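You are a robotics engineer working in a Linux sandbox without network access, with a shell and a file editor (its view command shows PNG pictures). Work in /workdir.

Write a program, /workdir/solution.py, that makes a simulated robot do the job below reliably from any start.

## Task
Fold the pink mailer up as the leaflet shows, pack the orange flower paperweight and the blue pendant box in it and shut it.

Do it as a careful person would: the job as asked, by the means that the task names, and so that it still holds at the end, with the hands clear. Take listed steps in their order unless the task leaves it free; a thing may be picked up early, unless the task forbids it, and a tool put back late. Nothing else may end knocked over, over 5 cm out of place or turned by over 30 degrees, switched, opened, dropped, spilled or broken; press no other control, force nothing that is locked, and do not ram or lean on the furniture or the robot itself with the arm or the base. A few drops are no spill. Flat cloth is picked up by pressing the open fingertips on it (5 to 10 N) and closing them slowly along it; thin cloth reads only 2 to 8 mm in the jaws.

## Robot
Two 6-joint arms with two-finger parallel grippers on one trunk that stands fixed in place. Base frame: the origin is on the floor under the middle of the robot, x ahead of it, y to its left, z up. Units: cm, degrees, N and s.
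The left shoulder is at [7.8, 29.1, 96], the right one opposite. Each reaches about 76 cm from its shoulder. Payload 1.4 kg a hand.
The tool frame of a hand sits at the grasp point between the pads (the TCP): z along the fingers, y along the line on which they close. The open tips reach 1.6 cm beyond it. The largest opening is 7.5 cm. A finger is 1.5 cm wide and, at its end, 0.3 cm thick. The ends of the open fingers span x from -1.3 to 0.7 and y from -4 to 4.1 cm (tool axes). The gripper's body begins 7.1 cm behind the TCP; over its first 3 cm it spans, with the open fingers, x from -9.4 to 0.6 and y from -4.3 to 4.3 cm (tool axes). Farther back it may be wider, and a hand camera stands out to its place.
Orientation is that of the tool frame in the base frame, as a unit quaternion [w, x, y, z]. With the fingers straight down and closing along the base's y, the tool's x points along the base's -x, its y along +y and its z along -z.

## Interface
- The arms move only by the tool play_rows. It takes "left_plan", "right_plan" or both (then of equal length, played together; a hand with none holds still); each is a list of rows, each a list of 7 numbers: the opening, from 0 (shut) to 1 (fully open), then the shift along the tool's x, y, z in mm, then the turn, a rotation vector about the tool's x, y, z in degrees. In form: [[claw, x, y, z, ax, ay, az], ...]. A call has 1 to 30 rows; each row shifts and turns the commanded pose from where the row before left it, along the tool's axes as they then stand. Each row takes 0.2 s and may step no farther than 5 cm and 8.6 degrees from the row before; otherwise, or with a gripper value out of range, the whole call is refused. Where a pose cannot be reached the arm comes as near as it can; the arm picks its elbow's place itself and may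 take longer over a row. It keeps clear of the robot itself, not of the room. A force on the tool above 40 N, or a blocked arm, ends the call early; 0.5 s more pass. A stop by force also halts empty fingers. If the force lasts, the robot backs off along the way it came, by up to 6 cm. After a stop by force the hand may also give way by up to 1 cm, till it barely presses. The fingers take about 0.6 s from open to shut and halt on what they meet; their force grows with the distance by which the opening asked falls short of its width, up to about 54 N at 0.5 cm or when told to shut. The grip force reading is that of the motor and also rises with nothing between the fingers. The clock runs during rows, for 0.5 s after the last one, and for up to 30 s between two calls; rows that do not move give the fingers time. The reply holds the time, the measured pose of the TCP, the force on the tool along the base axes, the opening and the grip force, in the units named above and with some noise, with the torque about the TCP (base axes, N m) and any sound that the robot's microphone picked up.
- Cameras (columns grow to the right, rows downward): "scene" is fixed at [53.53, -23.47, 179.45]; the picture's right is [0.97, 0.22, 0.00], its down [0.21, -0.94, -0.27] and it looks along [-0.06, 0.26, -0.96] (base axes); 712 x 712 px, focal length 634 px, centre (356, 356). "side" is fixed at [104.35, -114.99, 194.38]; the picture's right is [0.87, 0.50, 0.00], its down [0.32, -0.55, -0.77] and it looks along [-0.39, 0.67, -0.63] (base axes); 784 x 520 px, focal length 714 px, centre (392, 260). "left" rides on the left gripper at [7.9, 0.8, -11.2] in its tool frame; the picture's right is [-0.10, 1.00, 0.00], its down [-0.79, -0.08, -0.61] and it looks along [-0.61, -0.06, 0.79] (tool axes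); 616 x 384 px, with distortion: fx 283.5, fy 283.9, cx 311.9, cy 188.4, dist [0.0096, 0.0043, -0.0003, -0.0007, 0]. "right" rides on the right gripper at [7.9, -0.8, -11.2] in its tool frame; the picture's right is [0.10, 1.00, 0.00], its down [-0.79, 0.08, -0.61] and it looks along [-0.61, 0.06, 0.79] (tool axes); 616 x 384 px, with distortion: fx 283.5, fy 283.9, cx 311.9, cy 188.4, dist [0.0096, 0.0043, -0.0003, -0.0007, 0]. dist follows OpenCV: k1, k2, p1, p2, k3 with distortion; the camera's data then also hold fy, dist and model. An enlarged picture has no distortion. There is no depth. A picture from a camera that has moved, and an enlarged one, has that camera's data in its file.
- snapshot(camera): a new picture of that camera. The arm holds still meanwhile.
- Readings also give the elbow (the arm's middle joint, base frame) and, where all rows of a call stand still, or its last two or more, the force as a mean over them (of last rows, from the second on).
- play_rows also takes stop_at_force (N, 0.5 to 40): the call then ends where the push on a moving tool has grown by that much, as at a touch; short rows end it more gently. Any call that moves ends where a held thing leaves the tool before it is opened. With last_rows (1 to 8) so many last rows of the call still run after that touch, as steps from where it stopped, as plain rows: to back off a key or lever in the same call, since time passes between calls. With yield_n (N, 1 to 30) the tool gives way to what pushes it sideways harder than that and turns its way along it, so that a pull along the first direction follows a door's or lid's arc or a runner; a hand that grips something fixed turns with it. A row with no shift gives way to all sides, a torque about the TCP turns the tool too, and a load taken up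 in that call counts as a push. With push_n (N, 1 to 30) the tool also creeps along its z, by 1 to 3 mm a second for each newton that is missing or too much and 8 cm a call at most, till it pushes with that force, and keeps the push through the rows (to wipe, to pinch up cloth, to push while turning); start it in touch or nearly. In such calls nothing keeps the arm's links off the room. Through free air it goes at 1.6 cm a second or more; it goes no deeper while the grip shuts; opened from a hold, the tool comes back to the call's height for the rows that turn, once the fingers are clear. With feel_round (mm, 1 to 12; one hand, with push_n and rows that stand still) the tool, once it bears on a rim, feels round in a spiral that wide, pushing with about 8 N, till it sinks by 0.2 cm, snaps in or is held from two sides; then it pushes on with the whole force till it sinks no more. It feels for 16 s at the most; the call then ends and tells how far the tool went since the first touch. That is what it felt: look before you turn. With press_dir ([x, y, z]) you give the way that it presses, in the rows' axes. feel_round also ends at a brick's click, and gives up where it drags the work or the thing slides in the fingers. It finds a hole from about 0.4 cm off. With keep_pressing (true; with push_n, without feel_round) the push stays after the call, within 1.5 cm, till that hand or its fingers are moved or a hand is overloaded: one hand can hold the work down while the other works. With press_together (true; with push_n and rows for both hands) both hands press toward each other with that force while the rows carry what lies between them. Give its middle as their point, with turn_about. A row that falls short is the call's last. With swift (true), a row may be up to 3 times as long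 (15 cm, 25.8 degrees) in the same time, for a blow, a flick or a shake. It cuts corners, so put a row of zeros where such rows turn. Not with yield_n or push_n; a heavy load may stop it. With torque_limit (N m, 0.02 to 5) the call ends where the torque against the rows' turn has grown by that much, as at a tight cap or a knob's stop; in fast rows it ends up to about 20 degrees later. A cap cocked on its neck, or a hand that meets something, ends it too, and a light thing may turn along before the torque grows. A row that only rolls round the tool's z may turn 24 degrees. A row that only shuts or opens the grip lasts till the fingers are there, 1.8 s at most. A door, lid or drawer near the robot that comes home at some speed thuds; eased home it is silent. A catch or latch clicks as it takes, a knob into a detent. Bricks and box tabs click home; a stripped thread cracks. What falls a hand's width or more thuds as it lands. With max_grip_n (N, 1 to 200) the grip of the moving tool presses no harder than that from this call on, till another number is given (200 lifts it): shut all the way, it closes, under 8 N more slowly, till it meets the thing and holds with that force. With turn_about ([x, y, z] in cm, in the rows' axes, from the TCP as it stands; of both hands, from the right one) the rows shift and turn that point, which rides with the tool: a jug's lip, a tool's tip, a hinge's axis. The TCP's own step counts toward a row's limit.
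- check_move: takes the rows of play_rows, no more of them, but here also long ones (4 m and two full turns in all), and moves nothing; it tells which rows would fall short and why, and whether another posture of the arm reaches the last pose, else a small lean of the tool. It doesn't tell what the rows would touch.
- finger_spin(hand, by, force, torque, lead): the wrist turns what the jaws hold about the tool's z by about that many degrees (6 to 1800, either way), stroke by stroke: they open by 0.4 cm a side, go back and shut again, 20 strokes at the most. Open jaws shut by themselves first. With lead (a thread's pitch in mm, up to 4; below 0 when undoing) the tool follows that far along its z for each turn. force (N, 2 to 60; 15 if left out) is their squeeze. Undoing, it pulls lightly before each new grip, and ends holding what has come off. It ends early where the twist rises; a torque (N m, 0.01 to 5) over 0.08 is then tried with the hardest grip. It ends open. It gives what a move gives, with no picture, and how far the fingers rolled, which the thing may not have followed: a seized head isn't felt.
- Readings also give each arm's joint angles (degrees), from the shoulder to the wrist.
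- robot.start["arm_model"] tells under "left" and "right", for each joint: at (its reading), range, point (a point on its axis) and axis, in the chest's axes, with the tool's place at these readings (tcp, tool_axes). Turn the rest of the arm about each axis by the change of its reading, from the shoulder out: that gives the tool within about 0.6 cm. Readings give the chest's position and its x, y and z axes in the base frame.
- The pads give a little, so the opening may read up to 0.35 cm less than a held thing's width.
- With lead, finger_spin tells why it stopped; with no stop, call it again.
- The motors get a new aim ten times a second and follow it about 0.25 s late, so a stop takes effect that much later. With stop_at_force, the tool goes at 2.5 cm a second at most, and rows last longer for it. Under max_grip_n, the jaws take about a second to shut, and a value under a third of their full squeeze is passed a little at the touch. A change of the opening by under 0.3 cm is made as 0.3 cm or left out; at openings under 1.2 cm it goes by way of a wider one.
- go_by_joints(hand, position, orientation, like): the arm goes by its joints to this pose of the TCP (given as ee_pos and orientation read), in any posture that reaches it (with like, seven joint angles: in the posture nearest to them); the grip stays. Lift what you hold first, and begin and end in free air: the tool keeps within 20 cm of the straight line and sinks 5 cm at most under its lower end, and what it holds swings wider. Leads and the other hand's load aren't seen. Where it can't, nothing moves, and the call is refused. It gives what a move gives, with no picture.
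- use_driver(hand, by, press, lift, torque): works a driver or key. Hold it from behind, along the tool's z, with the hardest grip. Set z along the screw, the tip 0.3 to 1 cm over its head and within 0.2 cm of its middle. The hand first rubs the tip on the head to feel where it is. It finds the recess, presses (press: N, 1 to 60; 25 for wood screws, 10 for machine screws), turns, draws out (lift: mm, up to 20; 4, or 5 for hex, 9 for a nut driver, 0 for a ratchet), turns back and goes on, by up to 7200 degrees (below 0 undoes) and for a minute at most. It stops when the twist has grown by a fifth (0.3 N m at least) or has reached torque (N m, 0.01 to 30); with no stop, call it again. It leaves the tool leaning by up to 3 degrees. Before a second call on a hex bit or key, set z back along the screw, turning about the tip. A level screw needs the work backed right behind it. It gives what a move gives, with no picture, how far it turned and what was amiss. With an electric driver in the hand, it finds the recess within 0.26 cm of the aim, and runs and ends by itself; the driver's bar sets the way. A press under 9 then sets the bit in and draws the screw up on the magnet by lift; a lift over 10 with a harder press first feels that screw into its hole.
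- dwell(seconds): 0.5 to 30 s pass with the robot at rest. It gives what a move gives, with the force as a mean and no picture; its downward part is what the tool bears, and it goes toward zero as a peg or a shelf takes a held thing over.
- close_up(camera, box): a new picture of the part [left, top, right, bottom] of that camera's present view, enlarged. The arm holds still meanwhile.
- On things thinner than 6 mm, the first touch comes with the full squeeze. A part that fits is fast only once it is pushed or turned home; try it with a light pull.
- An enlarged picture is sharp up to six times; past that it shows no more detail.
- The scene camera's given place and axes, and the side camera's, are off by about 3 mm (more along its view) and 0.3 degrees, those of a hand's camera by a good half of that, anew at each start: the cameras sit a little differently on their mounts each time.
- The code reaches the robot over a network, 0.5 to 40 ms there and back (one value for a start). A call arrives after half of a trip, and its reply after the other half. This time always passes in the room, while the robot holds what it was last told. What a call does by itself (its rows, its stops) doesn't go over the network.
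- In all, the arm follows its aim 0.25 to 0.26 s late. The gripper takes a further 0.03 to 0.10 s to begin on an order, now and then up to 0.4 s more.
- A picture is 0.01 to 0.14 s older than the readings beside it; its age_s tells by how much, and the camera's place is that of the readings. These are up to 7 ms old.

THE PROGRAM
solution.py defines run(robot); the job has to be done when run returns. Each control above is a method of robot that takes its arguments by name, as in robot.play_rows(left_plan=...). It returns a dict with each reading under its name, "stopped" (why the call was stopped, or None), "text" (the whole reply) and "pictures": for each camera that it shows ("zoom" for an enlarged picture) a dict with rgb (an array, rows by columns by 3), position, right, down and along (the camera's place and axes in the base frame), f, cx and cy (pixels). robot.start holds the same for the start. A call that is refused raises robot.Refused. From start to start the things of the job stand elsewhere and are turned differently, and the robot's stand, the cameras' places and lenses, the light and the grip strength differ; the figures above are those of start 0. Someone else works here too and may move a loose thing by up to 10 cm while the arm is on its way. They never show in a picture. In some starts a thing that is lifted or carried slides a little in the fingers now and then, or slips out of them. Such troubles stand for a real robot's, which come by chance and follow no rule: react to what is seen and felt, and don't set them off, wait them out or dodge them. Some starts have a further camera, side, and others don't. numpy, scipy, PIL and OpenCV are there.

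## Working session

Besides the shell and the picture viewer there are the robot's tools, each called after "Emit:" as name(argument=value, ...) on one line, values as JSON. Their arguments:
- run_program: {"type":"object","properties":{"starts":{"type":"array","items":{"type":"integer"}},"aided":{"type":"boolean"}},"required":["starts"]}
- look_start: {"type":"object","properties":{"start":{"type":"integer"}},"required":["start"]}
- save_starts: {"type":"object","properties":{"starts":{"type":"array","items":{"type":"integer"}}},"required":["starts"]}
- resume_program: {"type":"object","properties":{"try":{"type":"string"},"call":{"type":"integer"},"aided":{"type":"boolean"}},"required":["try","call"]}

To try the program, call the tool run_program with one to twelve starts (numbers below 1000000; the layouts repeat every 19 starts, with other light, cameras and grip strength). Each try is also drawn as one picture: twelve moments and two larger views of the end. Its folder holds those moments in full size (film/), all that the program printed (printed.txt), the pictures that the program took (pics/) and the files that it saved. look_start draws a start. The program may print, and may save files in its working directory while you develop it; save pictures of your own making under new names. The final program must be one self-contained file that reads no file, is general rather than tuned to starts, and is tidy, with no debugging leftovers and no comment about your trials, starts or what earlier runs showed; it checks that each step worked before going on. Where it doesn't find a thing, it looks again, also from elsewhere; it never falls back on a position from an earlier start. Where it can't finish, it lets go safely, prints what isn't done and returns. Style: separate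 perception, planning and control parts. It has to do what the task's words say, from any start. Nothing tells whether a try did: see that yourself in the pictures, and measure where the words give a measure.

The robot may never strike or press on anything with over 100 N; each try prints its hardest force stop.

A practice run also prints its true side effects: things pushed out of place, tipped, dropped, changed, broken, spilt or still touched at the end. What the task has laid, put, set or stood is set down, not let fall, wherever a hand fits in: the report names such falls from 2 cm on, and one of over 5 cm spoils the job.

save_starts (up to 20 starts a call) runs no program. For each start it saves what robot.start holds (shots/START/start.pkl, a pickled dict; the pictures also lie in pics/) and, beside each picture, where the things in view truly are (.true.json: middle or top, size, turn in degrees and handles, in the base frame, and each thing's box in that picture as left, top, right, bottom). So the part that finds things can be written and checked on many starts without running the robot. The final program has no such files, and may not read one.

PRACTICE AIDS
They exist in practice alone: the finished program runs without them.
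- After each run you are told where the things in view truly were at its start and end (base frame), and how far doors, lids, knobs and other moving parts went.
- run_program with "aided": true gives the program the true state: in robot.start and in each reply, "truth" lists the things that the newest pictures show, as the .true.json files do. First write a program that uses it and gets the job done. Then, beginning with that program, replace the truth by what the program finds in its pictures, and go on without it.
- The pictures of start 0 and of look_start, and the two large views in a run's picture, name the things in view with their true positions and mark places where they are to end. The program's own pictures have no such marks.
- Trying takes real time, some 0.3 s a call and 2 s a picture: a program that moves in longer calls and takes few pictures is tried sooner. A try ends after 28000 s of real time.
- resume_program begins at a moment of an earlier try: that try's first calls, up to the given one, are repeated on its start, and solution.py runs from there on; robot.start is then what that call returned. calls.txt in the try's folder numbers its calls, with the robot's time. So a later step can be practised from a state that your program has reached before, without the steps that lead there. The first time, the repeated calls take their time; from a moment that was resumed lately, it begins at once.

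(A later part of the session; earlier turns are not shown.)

```bash
cd /workdir; cat src/e_steps.py
```

```text
# ============================================================================ planning: ways to touch and hold

FRONT, BACK, LID, TUCK = "front wall", "back wall", "lid", "tuck flap"
BOTH_FINGERS = np.r_[FINGER_BALLS, FINGER_BALLS * [1, -1, 1, 1]]


def angle_between(a, b):
    return np.degrees(np.arccos(np.clip((a * b).sum(-1), -1, 1)))


def beyond(x, limit, width):
    return (np.maximum(x - limit, 0) / width) ** 2


def rise(R, way):
    """The angle by which a hand, from its tips to its wrist, runs along a way."""
    return 90 - angle_between(-R[..., 2], way)


def whichever(R):
    return np.zeros(len(R))


def upright(width):
    return lambda R: (angle_between(-R[..., 2], Z) / width) ** 2


def with_jaws(closing, pointing):
    """Both attitudes in which the jaws close along one way and point along another."""
    return np.array([np.c_[np.cross(y, pointing), y, pointing] for y in (closing, -closing)])


def swung(attitudes, axis, angles):
    return (turn(axis, np.array(angles))[:, None] @ attitudes).reshape(-1, 3, 3)


def on_face(point, normal, gap=0.0):
    return lambda R: point + normal * (gap + tip_reach(R, normal))[..., None]


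def outward(panel):
    """+1 for a panel of the right side, -1 for one of the left."""
    return 1 if panel.startswith("right") else -1


def side_flap(side):
    return side + " outer wall", side + " wall top", side + " inner wall"


def pushing(mailer, panel, u, v, also=()):
    """The station at which shut fingertips push on a panel's outer face."""
    origin, axes = mailer.frames()[panel]
    point, normal, sides = mailer.on(panel, u, v), -axes[:, 2], PANEL_SIDES[panel]

    def stand_off(R):
        local = (point + BOTH_FINGERS[:, :3] @ transpose(R) - origin) @ axes
        beside = np.maximum((local[..., :2] @ sides[:, :2].T + sides[:, 2]).max(-1), 0)
        bulge = BOTH_FINGERS[:, 3] ** 2 - beside**2
        return np.maximum(tip_reach(R, normal), np.where(bulge > 0, np.sqrt(np.abs(bulge)) + local[..., 2], -9).max(-1))

    def liking(R):
        return ((stand_off(R) - tip_reach(R, normal)) / 0.9) ** 2 + beyond(-rise(R, normal), -8, 25) + upright(55)(R)

    place = lambda R: point + normal * (CARD / 2 + stand_off(R))[..., None]
    return Station(place, liking, mailer=mailer, touching=(panel, *also))


def round_the_edge(first, panel):
    """Stations that lead from beyond a panel's free edge to behind it."""
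    axes = first.mailer.frames()[panel][1]
    behind, past = -1.1 * axes[:, 2], 2.5 * axes @ PANELS[panel][2]
    station = lambda shift, back, touching: Station(
        lambda R: first.place(R) + shift - back * R[..., 2], first.liking, mailer=first.mailer, touching=touching, steady=20, attitudes=first.attitudes)
    return [station(behind + past, 3, ()), station(behind + past, 0, ()), station(behind, 0, (panel,))]


def under_the_edge(mailer, panel, spots, liking, attitudes=None):
    """Stations that slide shut fingertips along the table under a raised edge."""
    return [Station(on_face(mailer.at(u, v), Z, height), liking, touching=(panel,), steady=20, attitudes=attitudes)
            for (u, v), height in zip(spots, (2.5, 0.15, 0.15))]


def short_of(point, pointing=-Z, clear=4.5):
    """The place from which a hand goes straight onto a point, well beyond the edge that it will pass."""
    return lambda R: point - R[..., 2] * clear / np.maximum(R[..., 2] @ pointing, 0.5)[..., None]


class Hold:
    """A way for the helping hand to keep the mailer in place: it presses with a force, or pinches."""

    def __init__(self, stations, attitudes=None, press=3.0, pinch=0.0, thickness=CARD):
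        self.stations, self.attitudes, self.press, self.pinch, self.thickness = stations, attitudes, press, pinch, thickness


def pressing_base(mailer, spots, states):
    holds = []
    for u, v in spots:
        above = Station(on_face(mailer.at(u, v, 2.5), Z, CARD), upright(38), touching=("base",))
        down = [Station(on_face(mailer.at(u, v), Z, CARD), upright(70), mailer=state, touching=("base",), steady=30) for state in states]
        holds.append(Hold([above, *down], press=19))
    return holds


def pinching(mailer, panel, spots, states, pointing=None, also=()):
    normal = mailer.facing(panel)
    pointing = -mailer.frames()[panel][1] @ PANELS[panel][2] if pointing is None else pointing
    attitudes = swung(with_jaws(normal, pointing), normal, range(-60, 61, 10))
    holds, touching = [], (panel, *also)
    for spot in spots:
        point = mailer.on(panel, *spot)
        stations = [Station(short_of(point, pointing), upright(45), 3, mailer),
                    Station(point, whichever, 3, mailer, touching, steady=30)]
        stations += [Station(point, whichever, CARD, state, touching, steady=30) for state in states]
        holds.append(Hold(stations, attitudes, pinch=25))
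    return holds


def pinching_side(mailer, side, states):
    """The holds that pinch a finished side wall from above."""
    across, touching, holds = mailer.way(1, 0), (*side_flap(side), side + " front ear", side + " back ear"), []
    attitudes = swung(with_jaws(across, -Z), across, range(-30, 61, 5))
    for v in (-1.5, 1):
        point = mailer.at(outward(side) * 8.45, v, 3.2)
        stations = [Station(short_of(point), upright(60), 3.5, mailer),
                    Station(point, whichever, 3.5, mailer, touching, steady=30)]
        stations += [Station(point, whichever, 1, state, touching, steady=30) for state in states]
        holds.append(Hold(stations, attitudes, press=8, pinch=15, thickness=1))
    return holds


class Plan:
    """The poses of the working hand for one step, and of the helping hand if there is one."""

    def __init__(self, cost, hand, poses, hold=None, hold_poses=None):
        self.cost, self.hand, self.poses, self.hold, self.hold_poses = cost, hand, poses, hold, hold_poses


RESTING = {hand: arm_balls(hand, REST, 0) for hand in SIDE}


def plan_alone(scene, hand, stations, attitudes=None):
    cost, poses, _ = Course(scene, hand, stations, attitudes).best(RESTING[OTHER[hand]], REST)
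    return Plan(cost, hand, poses)


def plan_with_help(scene, hand, stations, holds, attitudes=None):
    work = Course(scene, hand, stations, attitudes)
    cost, poses, free = work.best()
    plans = [Plan(cost + 300, hand, poses)]
    for rank, hold in enumerate(holds):
        if cost + rank + 3 < min(plan.cost for plan in plans):
            helper = Course(scene, OTHER[hand], hold.stations, hold.attitudes)
            balls = helper.best(free[::max(1, len(free) // 4)], REST)[2]
            work_cost, poses, balls = work.best(balls[-1], REST)
            hold_cost, hold_poses, _ = helper.best(balls, REST)
            plans.append(Plan(work_cost + hold_cost + rank, hand, poses, hold, hold_poses))
    return cheapest(plans)


def cheapest(plans):
    return min(plans, key=lambda plan: plan.cost)


# ============================================================================ planning: the steps

SPRING_BACK = 0.6  # the share of a fold that stays
STRADDLE_GAP = 7.4
PROPPED = 85  # the back wall's angle at which its ear fits under a side wall's top, and its wing is clear of it
CREASED, ROLLED = (52, 55, 36), (90, 80, 100)  # the folds of a side flap
TABLE_FRICTION = 0.3
FREE_EDGES = {FRONT: [(3, -10.37), (-3, -10.37)], "inner wall": [(19.88, -2.4), (19.88, 2.4)], "back ear": [(13.22, 7.3)]}


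def plan_lift_edge(scene, panel, roll):
    """One fingertip stands behind a flat panel's crease, the other at its edge; the hand then rolls over the first."""
    mailer = scene.mailer
    out = mailer.axes @ PANELS[panel][2]
    along = np.cross(out, Z)
    attitudes = swung(with_jaws(out, -Z), out, range(-30, 31, 6))
    plans = []
    for u, v in FREE_EDGES[panel.replace("left ", "").replace("right ", "")]:
        foot = mailer.at(u * PANELS[panel][2][0] or u, v, CARD) - out * (STRADDLE_GAP - 0.5)

        def place(height, foot=foot):
            return lambda R: foot + R[..., 1] * np.sign(R[..., 1] @ out)[..., None] * STRADDLE_GAP / 2 + Z * (height + 0.55 * np.abs(R[..., 2, :1]))

        stations = [Station(place(height), lambda R: (R[..., 2, 0] / 0.3) ** 2, STRADDLE_GAP, touching=tuple(PANELS), steady=60, turned=turn(along, angle))
                    for height, angle in ((2.5, -2.5), (0, -2.5), (0, roll / 2), (0, roll), (3, roll))]
        for hand in SIDE:
            plans.append(plan_alone(scene, hand, stations, attitudes))
            plans[-1].foot, plans[-1].along, plans[-1].roll = foot, along, roll
    return cheapest(plans)


def fold_angles(start, top, step):
    return np.linspace(start, top, int(np.ceil((top - start) / step)) + 1)


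def as_sweep(plan, mailer, panel, angles, force):
    """Marks a plan as one whose last poses push a panel through these angles, with about that force."""
    plan.panel, plan.angles, plan.force = panel, angles, force
    plan.ways = [mailer.folded({panel: angle}).facing(panel) for angle in angles]
    return plan


def plan_front_wall(scene, top):
    mailer = scene.mailer
    out, start = mailer.way(0, -1), mailer.folds[FRONT]
    angles = np.r_[fold_angles(start + 10, 125, 23), fold_angles(125, top, 12)[1:]]
    low = lambda R: beyond(-rise(R, out), -38, 5) + upright(60)(R) + (R[..., 0] @ out / 0.4) ** 2
    plans = []
    for hand, s in SIDE.items():
        u, stations = -2.7 * s, []
        for angle in angles:
            state = mailer.folded({FRONT: angle})
            normal = -state.facing(FRONT)
            way, least = (out, 14) if angle < 100 else (normal, 12)
            liking = low if angle < 35 else lambda R, way=way, least=least: beyond(-rise(R, way), -least, 8) + upright(50)(R)
            seen = state.folded({FRONT: angle + 25}) if angle < 100 else state
            stations.append(Station(on_face(state.on(FRONT, u, -9.3), normal, CARD / 2), liking, mailer=seen, touching=(FRONT,)))
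        entry = under_the_edge(mailer, FRONT, [(u, -12.5), (u, -11.8), (u, -9.3)], low)
        if start > 40:
            entry = round_the_edge(pushing(mailer, FRONT, u, -9.3), FRONT)
        holds = pressing_base(mailer, [(s * a, 2.5) for a in (1, 3, 5)], [mailer, mailer.folded({FRONT: top})])
        plans.append(plan_with_help(scene, hand, entry + stations, holds))
    return as_sweep(cheapest(plans), mailer, FRONT, angles, 4.5)


def about_back_crease(mailer, angle):
    return turn(mailer.way(1, 0), angle - mailer.folds[BACK])


def plan_back_wall(scene, ear, top):
    """The open jaws slide onto an ear that is a little raised, and turn the wall up by it."""
    mailer, s, slant = scene.mailer, outward(ear), 48
    held, wall = mailer.folded({ear: slant}), mailer.frames()[BACK][1]
    gap = np.clip((4.73 * sin(min(mailer.folds[ear], slant)) + 0.8) / cos(slant), 2.6, 4.5)
    depth = (0.2 + gap / 2 * cos(slant)) / sin(slant)
    grip = lambda state: state.on(ear, s * (EAR_U + depth), 7.4)
    normal, touching, out = held.facing(ear), (ear, BACK), wall @ [s, 0, 0]
    attitudes = swung(with_jaws(normal, -held.frames()[ear][1] @ [s, 0, 0]), normal, range(-50, 51, 5))
    stations = [Station(grip(held) + 4.3 * out + 2.5 * wall[:, 2], whichever, gap, touching=touching),
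                Station(grip(held) + 3.9 * out, whichever, gap, touching=touching, steady=50),
                Station(grip(held), whichever, gap, held, touching, steady=50)]
    states = [held.folded({BACK: angle}) for angle in fold_angles(mailer.folds[BACK], top, 16)[1:]]
    stations += [Station(grip(state), upright(120), CARD, state, touching, steady=50, turned=about_back_crease(mailer, state.folds[BACK])) for state in states]
    holds = pressing_base(mailer, [(-s * u, 0) for u in (1, 3.5, 6)], [mailer, states[-1]])
    return plan_with_help(scene, ear.split()[0], stations, holds, attitudes)


def plan_ear(scene, ear, top):
    mailer, s, is_front = scene.mailer, outward(ear), "front" in ear
    if is_front:  # the ear would jam on the base if its wall tipped inward
        mailer = mailer.folded({FRONT: 86})
        holds = pinching(mailer, FRONT, [(-s * u, -8.2) for u in (3, 5.5)], [mailer])
    else:
        holds = pressing_base(mailer, [(-s * u, 0) for u in (2, 4, 6)], [mailer])
    angles = np.r_[mailer.folds[ear], fold_angles(mailer.folds[ear] + 10, top, 27)]
    wall = mailer.folds[PANELS[ear][0]]
    first = np.clip((0.8 + 1.9 * cos(wall)) / max(sin(wall), 0.1), 2.4, 3.6)
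    height = lambda angle: (-1 if is_front else 1) * (HALF_DEPTH + np.interp(angle, [0, 60, 150], [first, 2.4, 1.6]))
    stations = [pushing(mailer.folded({ear: angle}), ear, s * 12.0, height(angle)) for angle in angles]
    plan = plan_with_help(scene, ear.split()[0], round_the_edge(stations[0], ear) + stations[1:], holds)
    return as_sweep(plan, mailer, ear, angles[1:], 1)


def propping(mailer, ear, states):
    """The hold that pinches a folded back ear and turns the back wall upright by it."""
    mailer, s, start = mailer.folded({ear: 90}), outward(ear), mailer.folds[BACK]
    grip = lambda angle: mailer.folded({BACK: angle}).on(ear, s * 11.1, 7.6)
    touching, across = (ear, ear.replace("back", "front")), mailer.way(1, 0)
    stations = [Station(lambda R: grip(start) - 4.5 * R[..., 2], whichever, 3, mailer, touching), Station(grip(start), whichever, 3, mailer, touching, steady=50)]
    steps = [(angle, force, mailer.folded({BACK: angle})) for angle, force in zip(np.linspace(start, PROPPED, 4)[1:], (6, 11, 13))]
    for angle, force, state in steps + [(PROPPED, 13, state) for state in states]:
        stations.append(Station(grip(angle), whichever, CARD, state, touching, -force * Z, 50, about_back_crease(mailer, angle)))
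    return Hold(stations, swung(with_jaws(across, -Z), across, range(-20, 31, 4)), press=2, pinch=28)


def crease_top_stations(mailer, side):
    """Shut fingers raise a side flap from under its edge, and end lying across the top of its outer wall."""
    s, (outer, top, inner), v = outward(side), side_flap(side), -1
    out = mailer.way(s, 0)
    touching = (outer, top, inner, side + " front ear", side + " back ear")
    leaning = lambda lean: swung(swung(with_jaws(out, -Z), np.cross(Z, out), [lean]), Z, range(-36, 37, 6))
    liking = lambda R: (R[..., 0] @ out / 0.4) ** 2
    station = lambda place, lean, state: Station(place, liking, 0, state, touching, steady=3, attitudes=leaning(lean))
    stations = [station(mailer.at(s * u, v, height), 42, mailer) for u, height in ((21.3, 2.7), (21, 0.35), (18.4, 0.35))]
    for folds, reach, lean in (((12, 8, 36), 2.8, 45), ((32, 8, 38), 2.7, 55), ((55, 8, 36), 2.6, 65), ((78, 7, 33), 2.6, 75), ((90, 10, 45), 2.4, 80), ((90, 12, 58), 2.2, 83)):
        state = mailer.folded(dict(zip((outer, top, inner), folds)))
        stations.append(station(on_face(state.on(inner, s * (INNER_U + reach), v), -state.facing(inner), CARD / 2), lean, state))
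    stations.append(station(mailer.at(s * 7.1, v, 6.6), 83, mailer.folded({outer: 90, top: 17, inner: 75})))
    stations.append(station(mailer.at(s * 6.8, v, 5.9), 80, mailer.folded({outer: 90, top: 90, inner: 40})))
    return stations


def roll_stations(mailer, side):
    """Open jaws take a creased side flap between them, stand its outer wall up and swing its inner wall down."""
    s, (outer, top, inner) = outward(side), side_flap(side)
    out = mailer.way(s, 0)
    touching = (outer, top, inner, side + " front ear", side + " back ear")
    forward_leans = swung(with_jaws(out, -Z), mailer.way(1, 0), range(0, 45, 3))
    inward = lambda tilt: Z * sin(tilt) - out * cos(tilt)

    def station(place, tilt, gap, state, load):
        attitudes = swung(forward_leans, np.cross(Z, out), [tilt])
        return Station(place, lambda R: (R[..., 2, 0] / 0.9) ** 2, gap, state, touching, load, 3, attitudes=attitudes)

    stations, start = [], mailer.folds[outer]
    for angle, reach, spare, force in ((start, 7.5, 0.9, 0), (start, 3.8, 0.8, 0), (start / 2 + 45, 3.8, 0, 2), (90, 3.7, 0, 3.5)):
        state = mailer.folded({outer: angle})
        outer_tip = state.on(outer, s * (WALL_U + reach), 0, -CARD / 2 - spare)
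        stations.append(station(outer_tip + inward(38) * FULL_GAP / 2, 38, FULL_GAP, state, force * state.facing(outer)))
    for swing, reach, tilt in ((88, 3.8, 32), (115, 3.7, 20), (135, 3.6, 10), (150, 3.5, 4), (163, 3.4, 0)):
        state = mailer.folded({outer: 90, top: 0.55 * swing, inner: 0.45 * swing})
        inner_tip = state.on(inner, s * (INNER_U + reach), 0, -CARD)
        gap = (WALL_U + CARD / 2 - (inner_tip - mailer.origin) @ out) / cos(tilt)
        stations.append(station(inner_tip - inward(tilt) * gap / 2, tilt, gap, state, -3 * out - 1.5 * Z))
    return stations + [station(mailer.at(s * 8.4, 0, 2.4), -5, 1.5, mailer.folded({outer: 90, top: 80, inner: 100}), -1.5 * out)]


def plan_side(scene, side):
    """Creases a side flap's top unless that is done, and rolls the flap in."""
    outer, top, inner = side_flap(side)
    s, mailer = outward(side), scene.mailer
    standing = mailer.folded({BACK: PROPPED + 2})
    first = crease_top_stations(standing, side) if mailer.folds[top] < 30 else []
    second = roll_stations(standing.folded(dict(zip(side_flap(side), CREASED))) if first else standing, side)
    second[0].steady = 0
    states = [station.mailer for station in second[3:8:2]]
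    if mailer.folds[OTHER[side] + " outer wall"] < 80:
        holds = [propping(mailer, OTHER[side] + " back ear", states)]
    else:
        holds = pinching_side(mailer, OTHER[side], states)
    plan = plan_with_help(scene, side, first + second, holds)
    plan.creasing, plan.rolling, last = plan.poses[:len(first)], plan.poses[len(first):-1], plan.poses[-1]
    plan.rocking = [Pose(last.tip - mailer.way(s * shift, 0), turn(mailer.way(0, s), tilt) @ last.R, 0, last.load) for shift, tilt in ((0, 7), (0.4, -7))]
    return plan


def holding_tray(mailer, hand, states):
    """The holds by which a hand keeps the finished tray in place."""
    s = outward(hand)
    return pinching(mailer, FRONT, [(s * u, -8.2) for u in (3, -3, 5.5)], states) + pinching_side(mailer, hand, states)


def plan_turn(scene, hand, panel, spot, leans, top):
    """The jaws pinch a standing flap and turn it about its crease."""
    mailer = scene.mailer
    axes = mailer.frames()[panel][1]
    attitudes = swung(with_jaws(axes[:, 2], -axes @ PANELS[panel][2]), axes[:, 2], leans)
    point, touching = mailer.on(panel, *spot), (panel,)
    stations = [Station(lambda R: point - 4.5 * R[..., 2], whichever, 3.5, touching=touching), Station(point, whichever, 3.5, touching=touching, steady=50)]
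    angles = fold_angles(mailer.folds[panel], top, 19)[1:]
    for state in [mailer.folded({panel: angle}) for angle in angles]:
        stations.append(Station(state.on(panel, *spot), upright(150), CARD, state, touching, steady=50, turned=state.frames()[panel][1] @ axes.T))
    plan = plan_with_help(scene, hand, stations, holding_tray(mailer, OTHER[hand], [stations[-1].mailer]), attitudes)
    plan.panel, plan.angles = panel, angles
    return plan


def plan_turn_wing(scene, wing, top):
    s = outward(wing)
    return plan_turn(scene, wing.split()[0], wing, (s * (WING_U + 2.7), 16.3), s * np.arange(45, 81, 5), top)


def plan_turn_tuck_flap(scene, top):
    return cheapest(plan_turn(scene, hand, TUCK, (outward(hand) * 4.5, TUCK_V + 2.3), -outward(hand) * np.arange(0, 91, 10), top) for hand in SIDE)


def astride_lid(mailer, flap, stroke):
    """Stations at which one finger is behind the lid and the other before it, on a flap.

    The stroke lists (u, v, the lid's fold, the flap's fold, the fingers' room before and behind the lid, their push).
    """
    stations = []
    for u, v, lid, fold, ahead, behind, push in stroke:
        state, turned = mailer.folded({LID: lid, flap: fold}), turn(mailer.way(1, 0), lid - mailer.folds[LID])
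        stations.append(Station(state.on(LID, u, v, (ahead - behind) / 2), upright(70), ahead + behind, state, (flap, LID, TUCK), push, 50, turned))
    return stations


def along_lid(mailer, leans):
    axes = mailer.frames()[LID][1]
    return swung(with_jaws(axes[:, 2], -axes[:, 1]), axes[:, 2], leans)


def plan_squeeze_wing(scene, wing):
    """The jaws wipe a half folded wing toward the lid and shut on both."""
    mailer, s, hand = scene.mailer, outward(wing), wing.split()[0]
    inward, start = mailer.way(-s, 0), mailer.folds[wing]
    stations = astride_lid(mailer, wing, [(s * u, v, mailer.folds[LID], fold, ahead, behind, force * inward) for u, v, fold, ahead, behind, force in (
        (13.5, 18.5, start, 2.4, 1.6, 0), (12.2, 16.3, start, 2.4, 1.6, 0), (8.4, 16.3, 90, 2.4, 1.1, 3), (6.6, 16.3, 122, 2.6, 0.6, 3.5),
        (5.1, 16.3, 135, 2.7, 0.4, 3), (5.1, 16.3, 150, 2.1, 0.15, 1), (5.1, 16.3, 90, 5.2, 2.3, 0), (11, 22, 90, 5.2, 2.3, 0))])
    attitudes = along_lid(mailer, s * np.arange(-55, -14, 5))
    leading = np.maximum(-attitudes[..., 2] @ inward, -(attitudes[..., 2] * cos(40) + attitudes[..., 0] * sin(40)) @ inward)
    plan = plan_with_help(scene, hand, stations, holding_tray(mailer, OTHER[hand], [stations[3].mailer]), attitudes[leading < 0.1])
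    plan.shut, plan.held = 5, 5
    return plan


def plan_squeeze_tuck_flap(scene, tipped=62):
    """The jaws wipe the half folded tuck flap toward the lid, shut on both, and tip the lid forward."""
    mailer = scene.mailer
    lid, rest = mailer.folds[LID], max(0.6 * tipped, mailer.folds[LID])
    along = -mailer.frames()[LID][1][:, 1]
    stroke = [(0, TUCK_V + above, lid, fold, ahead, behind, force * along) for above, fold, ahead, behind, force in (
        (5, mailer.folds[TUCK], 2.3, 3.2, 0), (1.8, 62, 2.4, 3.1, 2), (0.1, 92, 2.9, 2.6, 5), (-1.5, 118, 2.9, 2, 5),
        (-2.6, 130, 2.9, 0.6, 5), (-3.0, 134, 3.2, 0.3, 3), (-3.0, 134, 3.2, 0.2, 2))]
    stroke += [(0, TUCK_V - 3.0, angle, 134, 3.2, 0.2, -3 * Z) for angle in np.linspace(lid, tipped, 5)[1:]]
    stroke += [(0, TUCK_V + above, rest, fold, ahead, behind, NO_LOAD) for above, fold, ahead, behind in (
        (-3.0, 134, 3.2, 0.2), (-3.0, 90, 5.4, 1.1), (2, 84, 5.4, 1.1))]
    plan = cheapest(plan_alone(scene, hand, astride_lid(mailer, TUCK, stroke), along_lid(mailer, range(-35, 36, 5))) for hand in SIDE)
    plan.shut, plan.held = 6, 10
    return plan


def plan_shut(scene):
    """One fingertip presses the lid down while the other keeps the tuck flap in, till that is behind the front wall."""
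    mailer, across = scene.mailer, scene.mailer.way(1, 0)
    start, stations = mailer.folds[LID], []
    for angle, lean, gap, above, force in ((start, 0, 7.4, 5, 0), (start, 0, 7.4, 0, 0), (56, 0, 7.4, 0, 2), (56, 0, 5.5, 0, 2), (58, 4, 4.3, 0, 2.5), (59, 8, 3.3, 0, 2.5), (72, 21, 3.3, 0, 3),
                                           (78, 5, 4.5, 0, 3), (90, -3, 4.7, 0, 5), (90, -3, 4.7, 4, 0)):
        state, turned = mailer.folded({LID: max(angle, start)}), turn(across, lean)
        place = state.on(LID, 0, TUCK_V - 3.7, -CARD / 2) + turned @ mailer.way(0, -gap / 2) + above * Z
        stations.append(Station(place, upright(70), gap, state, (LID, TUCK, FRONT), -force * Z, 50, turned))
    attitudes = swung(with_jaws(mailer.way(0, 1), -Z), mailer.way(0, 1), range(-24, 25, 6))
    return cheapest(plan_alone(scene, hand, stations, attitudes) for hand in SIDE)
```

```bash
cd /workdir; cat src/e_move.py src/e_order.py
```

```text
# ============================================================================ planning: looking, moving the mailer, packing

HAND_CAMERA, HAND_SIGHT = np.array([7.9, 0, -11.2]) - TIP, np.array([-0.38, 0, 0.92])  # the sight line passes above the fingers
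PRESS_SPOTS = {"base": (0, 0), LID: (0, 15.5), FRONT: (0, -7.7), "left outer wall": (-11.5, 0), "right outer wall": (11.5, 0),
               "left inner wall": (-17, 0), "right inner wall": (17, 0)}
SEATS = {BOX: (-2.9, 0.3), WEIGHT: (3.3, 0.3)}
CARRYING = 7.2  # the height of a carried thing's foot


def plan_viewpoint(scene, hand, target, distance, roll=None, steepness=35):
    """A pose from which a hand's camera looks at a point, with the wrist rolled to about an angle if one is given."""
    place = lambda R: target - R @ (HAND_CAMERA + distance * HAND_SIGHT)

    def liking(R):
        cost = (angle_between(R @ HAND_SIGHT, -Z) / steepness) ** 2 + upright(35)(R)
        return cost if roll is None else cost + ((inverse(hand, place(R), R)[0][:, 5] - roll) / 15) ** 2

    return plan_alone(scene, hand, [Station(place, liking)])


def stride(a, b):
    """How far the mailer's parts go between two places."""
    return np.linalg.norm((np.asarray(a) - b) * [1, 1, 0.3], axis=-1)


def plan_leg(scene, goal, longest):
    """Places that lead the mailer part of the way to a goal, round the other things."""
    start = scene.mailer.place
    goal = np.r_[goal[:2], start[2] + wrap(goal[2] - start[2])]
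    vias = (start + goal) / 2 + np.r_[[[0, 0, 0]], np.random.default_rng(0).normal(0, [6, 7, 18], (160, 3))]
    paths = np.r_[np.linspace(start, vias, 7)[:-1], np.linspace(vias, goal, 7)]
    room = scene.room_for(paths)
    need = np.minimum(np.minimum(room[0] + 0.4 * stride(paths, start), room[-1] + 0.4 * stride(paths, goal)), 2)
    gone = np.cumsum(np.r_[np.zeros((1, len(vias))), stride(paths[1:], paths[:-1])], 0)
    best = (gone[-1] + 6 * np.maximum(need - room, 0).sum(0) + np.maximum(30 - paths[6, :, 0], 0)).argmin()
    length = gone[-1, best] / np.ceil(gone[-1, best] / longest)
    return np.array([np.interp(np.linspace(0, length, 5), gone[:, best], values) for values in paths[:, best].T]).T


def plan_drag(scene, places):
    """Both hands press on the flat blank, well apart, and slide it through places."""
    states, courses = [scene.mailer.put(place) for place in places], {hand: [] for hand in SIDE}
    for panel, spot in PRESS_SPOTS.items():
        points = np.array([state.at(*spot, CARD) for state in states])
        if scene.table.distance(points).max() < -2:
            stations = [Station(on_face(points[0], Z, 2.5), upright(35), touching=tuple(PANELS))]
            stations += [Station(on_face(point, Z), upright(70), 0, state, tuple(PANELS), steady=3) for point, state in zip(points, states)]
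            for hand in SIDE:
                course = Course(scene, hand, stations, keep=200)
                courses[hand].append((course.best(None, REST), course, np.array(spot)))
    pairs = []
    for (left_cost, left_poses, left_balls), _, left_spot in courses["left"]:
        for (right_cost, *_), course, right_spot in courses["right"]:
            span = np.linalg.norm(left_spot - right_spot)
            if span > 14 and (states[2].at(*left_spot) - states[2].at(*right_spot))[1] > 0:
                pairs.append((left_cost + 200 / span, right_cost, left_poses, left_balls, course))
    plans = [Plan(np.inf, "left", [])]
    for cost, right_cost, poses, balls, course in sorted(pairs, key=lambda pair: pair[0] + pair[1]):
        if cost + right_cost < cheapest(plans).cost:
            right_cost, right_poses, _ = course.best(balls, REST)
            plans.append(Plan(cost + right_cost, "left", poses, hold_poses=right_poses))
    return cheapest(plans)


def plan_shift(scene, places):
    """One hand takes the mailer through places by its front wall."""
    mailer, plans = scene.mailer, []
    for u in (-3, 3):
        hold = pinching(mailer, FRONT, [(u, -8.3)], [])[0]
        stations = hold.stations + [Station(state.on(FRONT, u, -8.3), whichever, CARD, state, (FRONT,), steady=30, turned=turn(Z, state.yaw - mailer.yaw))
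                                    for state in map(mailer.put, places[1:])]
        plans += [plan_alone(scene, hand, stations, hold.attitudes) for hand in SIDE]
    return cheapest(plans)


LEANS = np.arange(-65, 66, 5)
BESIDE_FINGERS = ("board", "base", BOX, WEIGHT, *(name for name in PANELS if name.startswith(("left", "right")) and "wing" not in name))


def grasp_options(scene, hand, foot, yaws, gap, tips=(0,)):
    """For each lean of the hand, the cheapest way to hold a thing that stands at a place: costs, attitudes and fingertips.

    The jaws close along one of the yaws; tips are angles by which the thing may be out of level.
    """
    tips = np.array(tips, float)[:, None]
    R = turn(Z, yaws) @ turn(X, LEANS[:, None, None] + tips) @ with_jaws(X, -Z)[0]
    points = foot + 0.7 * R[..., 2] + (1.1 + 3 * sin(np.abs(tips)))[..., None] * Z
    cost = (tips / 5) ** 2
    for place in (points, points + (TABLE + CARRYING - foot[2]) * Z):
        q, spare = inverse(hand, place, R)
        room = scene.clearance(arm_balls(hand, q, gap), None, BESIDE_FINGERS, RESTING[OTHER[hand]])
        cost = cost + tightness((spare - 7) / 5) + tightness(room) + crowding(scene, place, R, gap)
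    best = np.arange(len(LEANS)), *np.unravel_index(cost.reshape(len(LEANS), -1).argmin(1), cost.shape[1:])
    return cost[best], R[best], points[best]


def crowding(scene, points, R, gap):
    """The cost of fingers that come down close to an item that they aren't meant for."""
    fingers = np.array([points + s * (gap / 2 + 0.3) * R[..., 1] for s in (1, -1)])
    return sum(beyond(-scene.things[name].distance(fingers).min(0), -1.2, 0.5) for name in SEATS if name in scene.things)


def plan_carry(scene, item, foot, yaws, askew=0):
    """A hand takes an item, with its jaws askew by an angle, and sets it down at a place, turned to one of some yaws."""
    others = Scene(scene.mailer, {name: block for name, block in scene.things.items() if name != item.name})
    width = 2 * (item.outline @ [cos(askew), sin(askew)]).max() if askew % 90 == 0 else 2 * item.outline[:, 0].max() / cos(askew) + 0.7
    both_ways = lambda yaws: np.r_[yaws, np.add(yaws, 180)] + askew
    own, plans = range(0, 180, 20) if item.name == WEIGHT else [item.yaw], []
    for hand in SIDE:
        up = grasp_options(others, hand, item.foot, both_ways(own), FULL_GAP)
        down = grasp_options(others, hand, foot, both_ways(yaws), width + 1, (0, -7, 7, -14, 14))
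        cost = up[0] + down[0] + (LEANS / 25) ** 2
        take, put = (Pose(points[cost.argmin()], R[cost.argmin()], FULL_GAP) for _, R, points in (up, down))
        raised = lambda pose, place: pose.but((TABLE + CARRYING - place[2]) * Z)
        plans.append(Plan(cost.min(), hand, [raised(take, item.foot), take, raised(put, foot), put]))
    plan = cheapest(plans)
    corners = (item.corners() - plan.poses[1].tip) @ plan.poses[1].R
    plan.item, plan.foot, plan.width, plan.others = item, foot, width, others
    plan.cargo = np.linspace(corners, np.roll(corners, 2, 0), 5).reshape(-1, 3)
    return plan


def plan_packing(scene, item):
    return plan_carry(scene, item, scene.mailer.at(*SEATS[item.name], CARD), [scene.mailer.yaw])


def plan_parking(scene, item):
    """Sets an item down on the table where it is easy to take."""
    spots = np.array([(x, y, TABLE) for x in range(30, 53, 3) for y in range(-42, 43, 3)])
    room = np.min([block.distance(spots + Z) for block in scene.things.values()] + [*scene.mailer.distances(spots + Z).values()], 0)
    cost = beyond(-room, -12, 1.5) + beyond(scene.table.distance(spots), -7, 0.5) + np.abs(spots[:, 0] - 43) / 3 + np.linalg.norm(spots - item.foot, axis=1) / 4
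    spot = spots[cost.argmin()]
    facing = np.degrees(np.arctan2(spot[1] - np.copysign(30, spot[1]), spot[0])) - 90
    plans = []
    for askew, doubt in ((0, 0), (12, 5), (-12, 5), (24, 15), (-24, 15), (90, 30))[:6 if item.name == BOX else 1]:
        plans.append(plan_carry(scene, item, spot, facing + np.array([-30, 0, 30]), askew))
        plans[-1].cost += doubt
    return cheapest(plans)


# ============================================================================ planning: what comes next, and where

FLAT_PLACE, TRAY_PLACE, LID_PLACE = (38, 12, -78), (43, 14, -82), (44, 12, -80)  # where the arms reach well
EASY, FAIR, RISKY = 45, 70, 130  # costs of plans
RAISED = 7  # the fold from which a fingertip fits under a panel's edge


class Step:
    """One thing to do to the mailer: its planner, the skill that carries the plan out, and the folds that it should leave."""

    def __init__(self, name, planner, skill, folds, place):
        self.name, self.planner, self.skill, self.folds, self.place = name, planner, skill, folds, np.array(place, float)


def find_place(scene, planner, favourite):
    """A free place for the mailer, near a favourite one, at which a step is easy; else the least hard one."""
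    places = favourite + np.array([(x, y, yaw) for x in range(-12, 7, 2) for y in range(-36, 13, 3) for yaw in range(-32, 33, 8)])
    room = scene.room_for(places)
    rank = np.linalg.norm((places - favourite) * [1, 0.5, 0.35], axis=1) + beyond(-room, -4, 1.2) + np.where(room < 1, np.inf, 0)
    tried = [(np.inf, scene.mailer.place)]
    while len(tried) < 24 and min(cost for cost, _ in tried) > EASY + len(tried) and np.isfinite(rank.min()):
        place = places[rank.argmin()]
        tried.append((planner(scene.having(scene.mailer.put(place))).cost, place))
        rank += 8 * np.exp(-(stride(places, place) / 4.5) ** 2)
        rank[(places == place).all(1)] = np.inf
    return min(tried, key=lambda option: option[0])[1]


def lift_step(panel, roll):
    return Step(f"raise the edge of the {panel}", lambda scene: plan_lift_edge(scene, panel, roll), "lift_edge", {panel: 16}, FLAT_PLACE)


def front_wall_step(folds, tries):
    name = "fold up the front wall"
    if folds[FRONT] < RAISED:
        return lift_step(FRONT, 42)
    if folds[FRONT] < 83:
        return Step(name, lambda scene: plan_front_wall(scene, 157 + 3 * min(tries[name], 2)), "sweep", {FRONT: 88}, FLAT_PLACE)
    return None


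def back_wall_step(folds, tries):
    ear, top = "left back ear", 52 if folds[BACK] < 14 else 88
    if folds[BACK] > 34:
        return None
    if folds[ear] < RAISED and folds[BACK] < 14:
        return lift_step(ear, 36)
    return Step(f"fold the back wall to {top} degrees", lambda scene: plan_back_wall(scene, ear, top), "turn_by_ear", {BACK: 0.48 * top, ear: 28}, FLAT_PLACE)


def ear_step(folds, tries):
    for side in SIDE:
        if sum(folds[panel] for panel in side_flap(side)) < RAISED:
            return lift_step(side + " inner wall", 40)
    for ear in ("left front ear", "right front ear", "left back ear", "right back ear"):
        if folds[ear] < 76:
            name = "fold in the " + ear
            return Step(name, lambda scene: plan_ear(scene, ear, 152 + 4 * min(tries[name], 2)), "sweep", {ear: 89}, TRAY_PLACE)
    return None


def side_step(folds, tries, locked):
    for side in ("right", "left"):
        name, (outer, top, inner) = f"roll in the {side} side", side_flap(side)
        if sum(folds[panel] for panel in side_flap(side)) < RAISED:
            return lift_step(inner, 40)
        if folds[outer] < 80 or folds[top] + folds[inner] < 160 or side not in locked and tries[name] < 2:
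            return Step(name, lambda scene: plan_side(scene, side), "fold_side", {BACK: 90, **dict(zip(side_flap(side), ROLLED))}, TRAY_PLACE)
    return None


def wing_step(folds, tries):
    for wing in ("left lid wing", "right lid wing"):
        if folds[wing] < 45:
            return Step("bend the " + wing, lambda scene: plan_turn_wing(scene, wing, 108), "turn_flap", {wing: 62}, LID_PLACE)
        if folds[wing] < 80:
            return Step("fold in the " + wing, lambda scene: plan_squeeze_wing(scene, wing), "squeeze_flap", {wing: 90}, LID_PLACE)
    return None


def lid_step(folds, tries):
    if folds[LID] > 83:
        return None
    if folds[LID] < 20 and folds[TUCK] < 35:
        return Step("bend the tuck flap", lambda scene: plan_turn_tuck_flap(scene, 90), "turn_flap", {TUCK: 49}, LID_PLACE)
    if folds[LID] < 20:
        return Step("fold in the tuck flap", plan_squeeze_tuck_flap, "squeeze_flap", {LID: 34, TUCK: 84}, LID_PLACE)
    return Step("shut the lid", plan_shut, "shut_lid", {LID: 91, TUCK: 88}, LID_PLACE)
```

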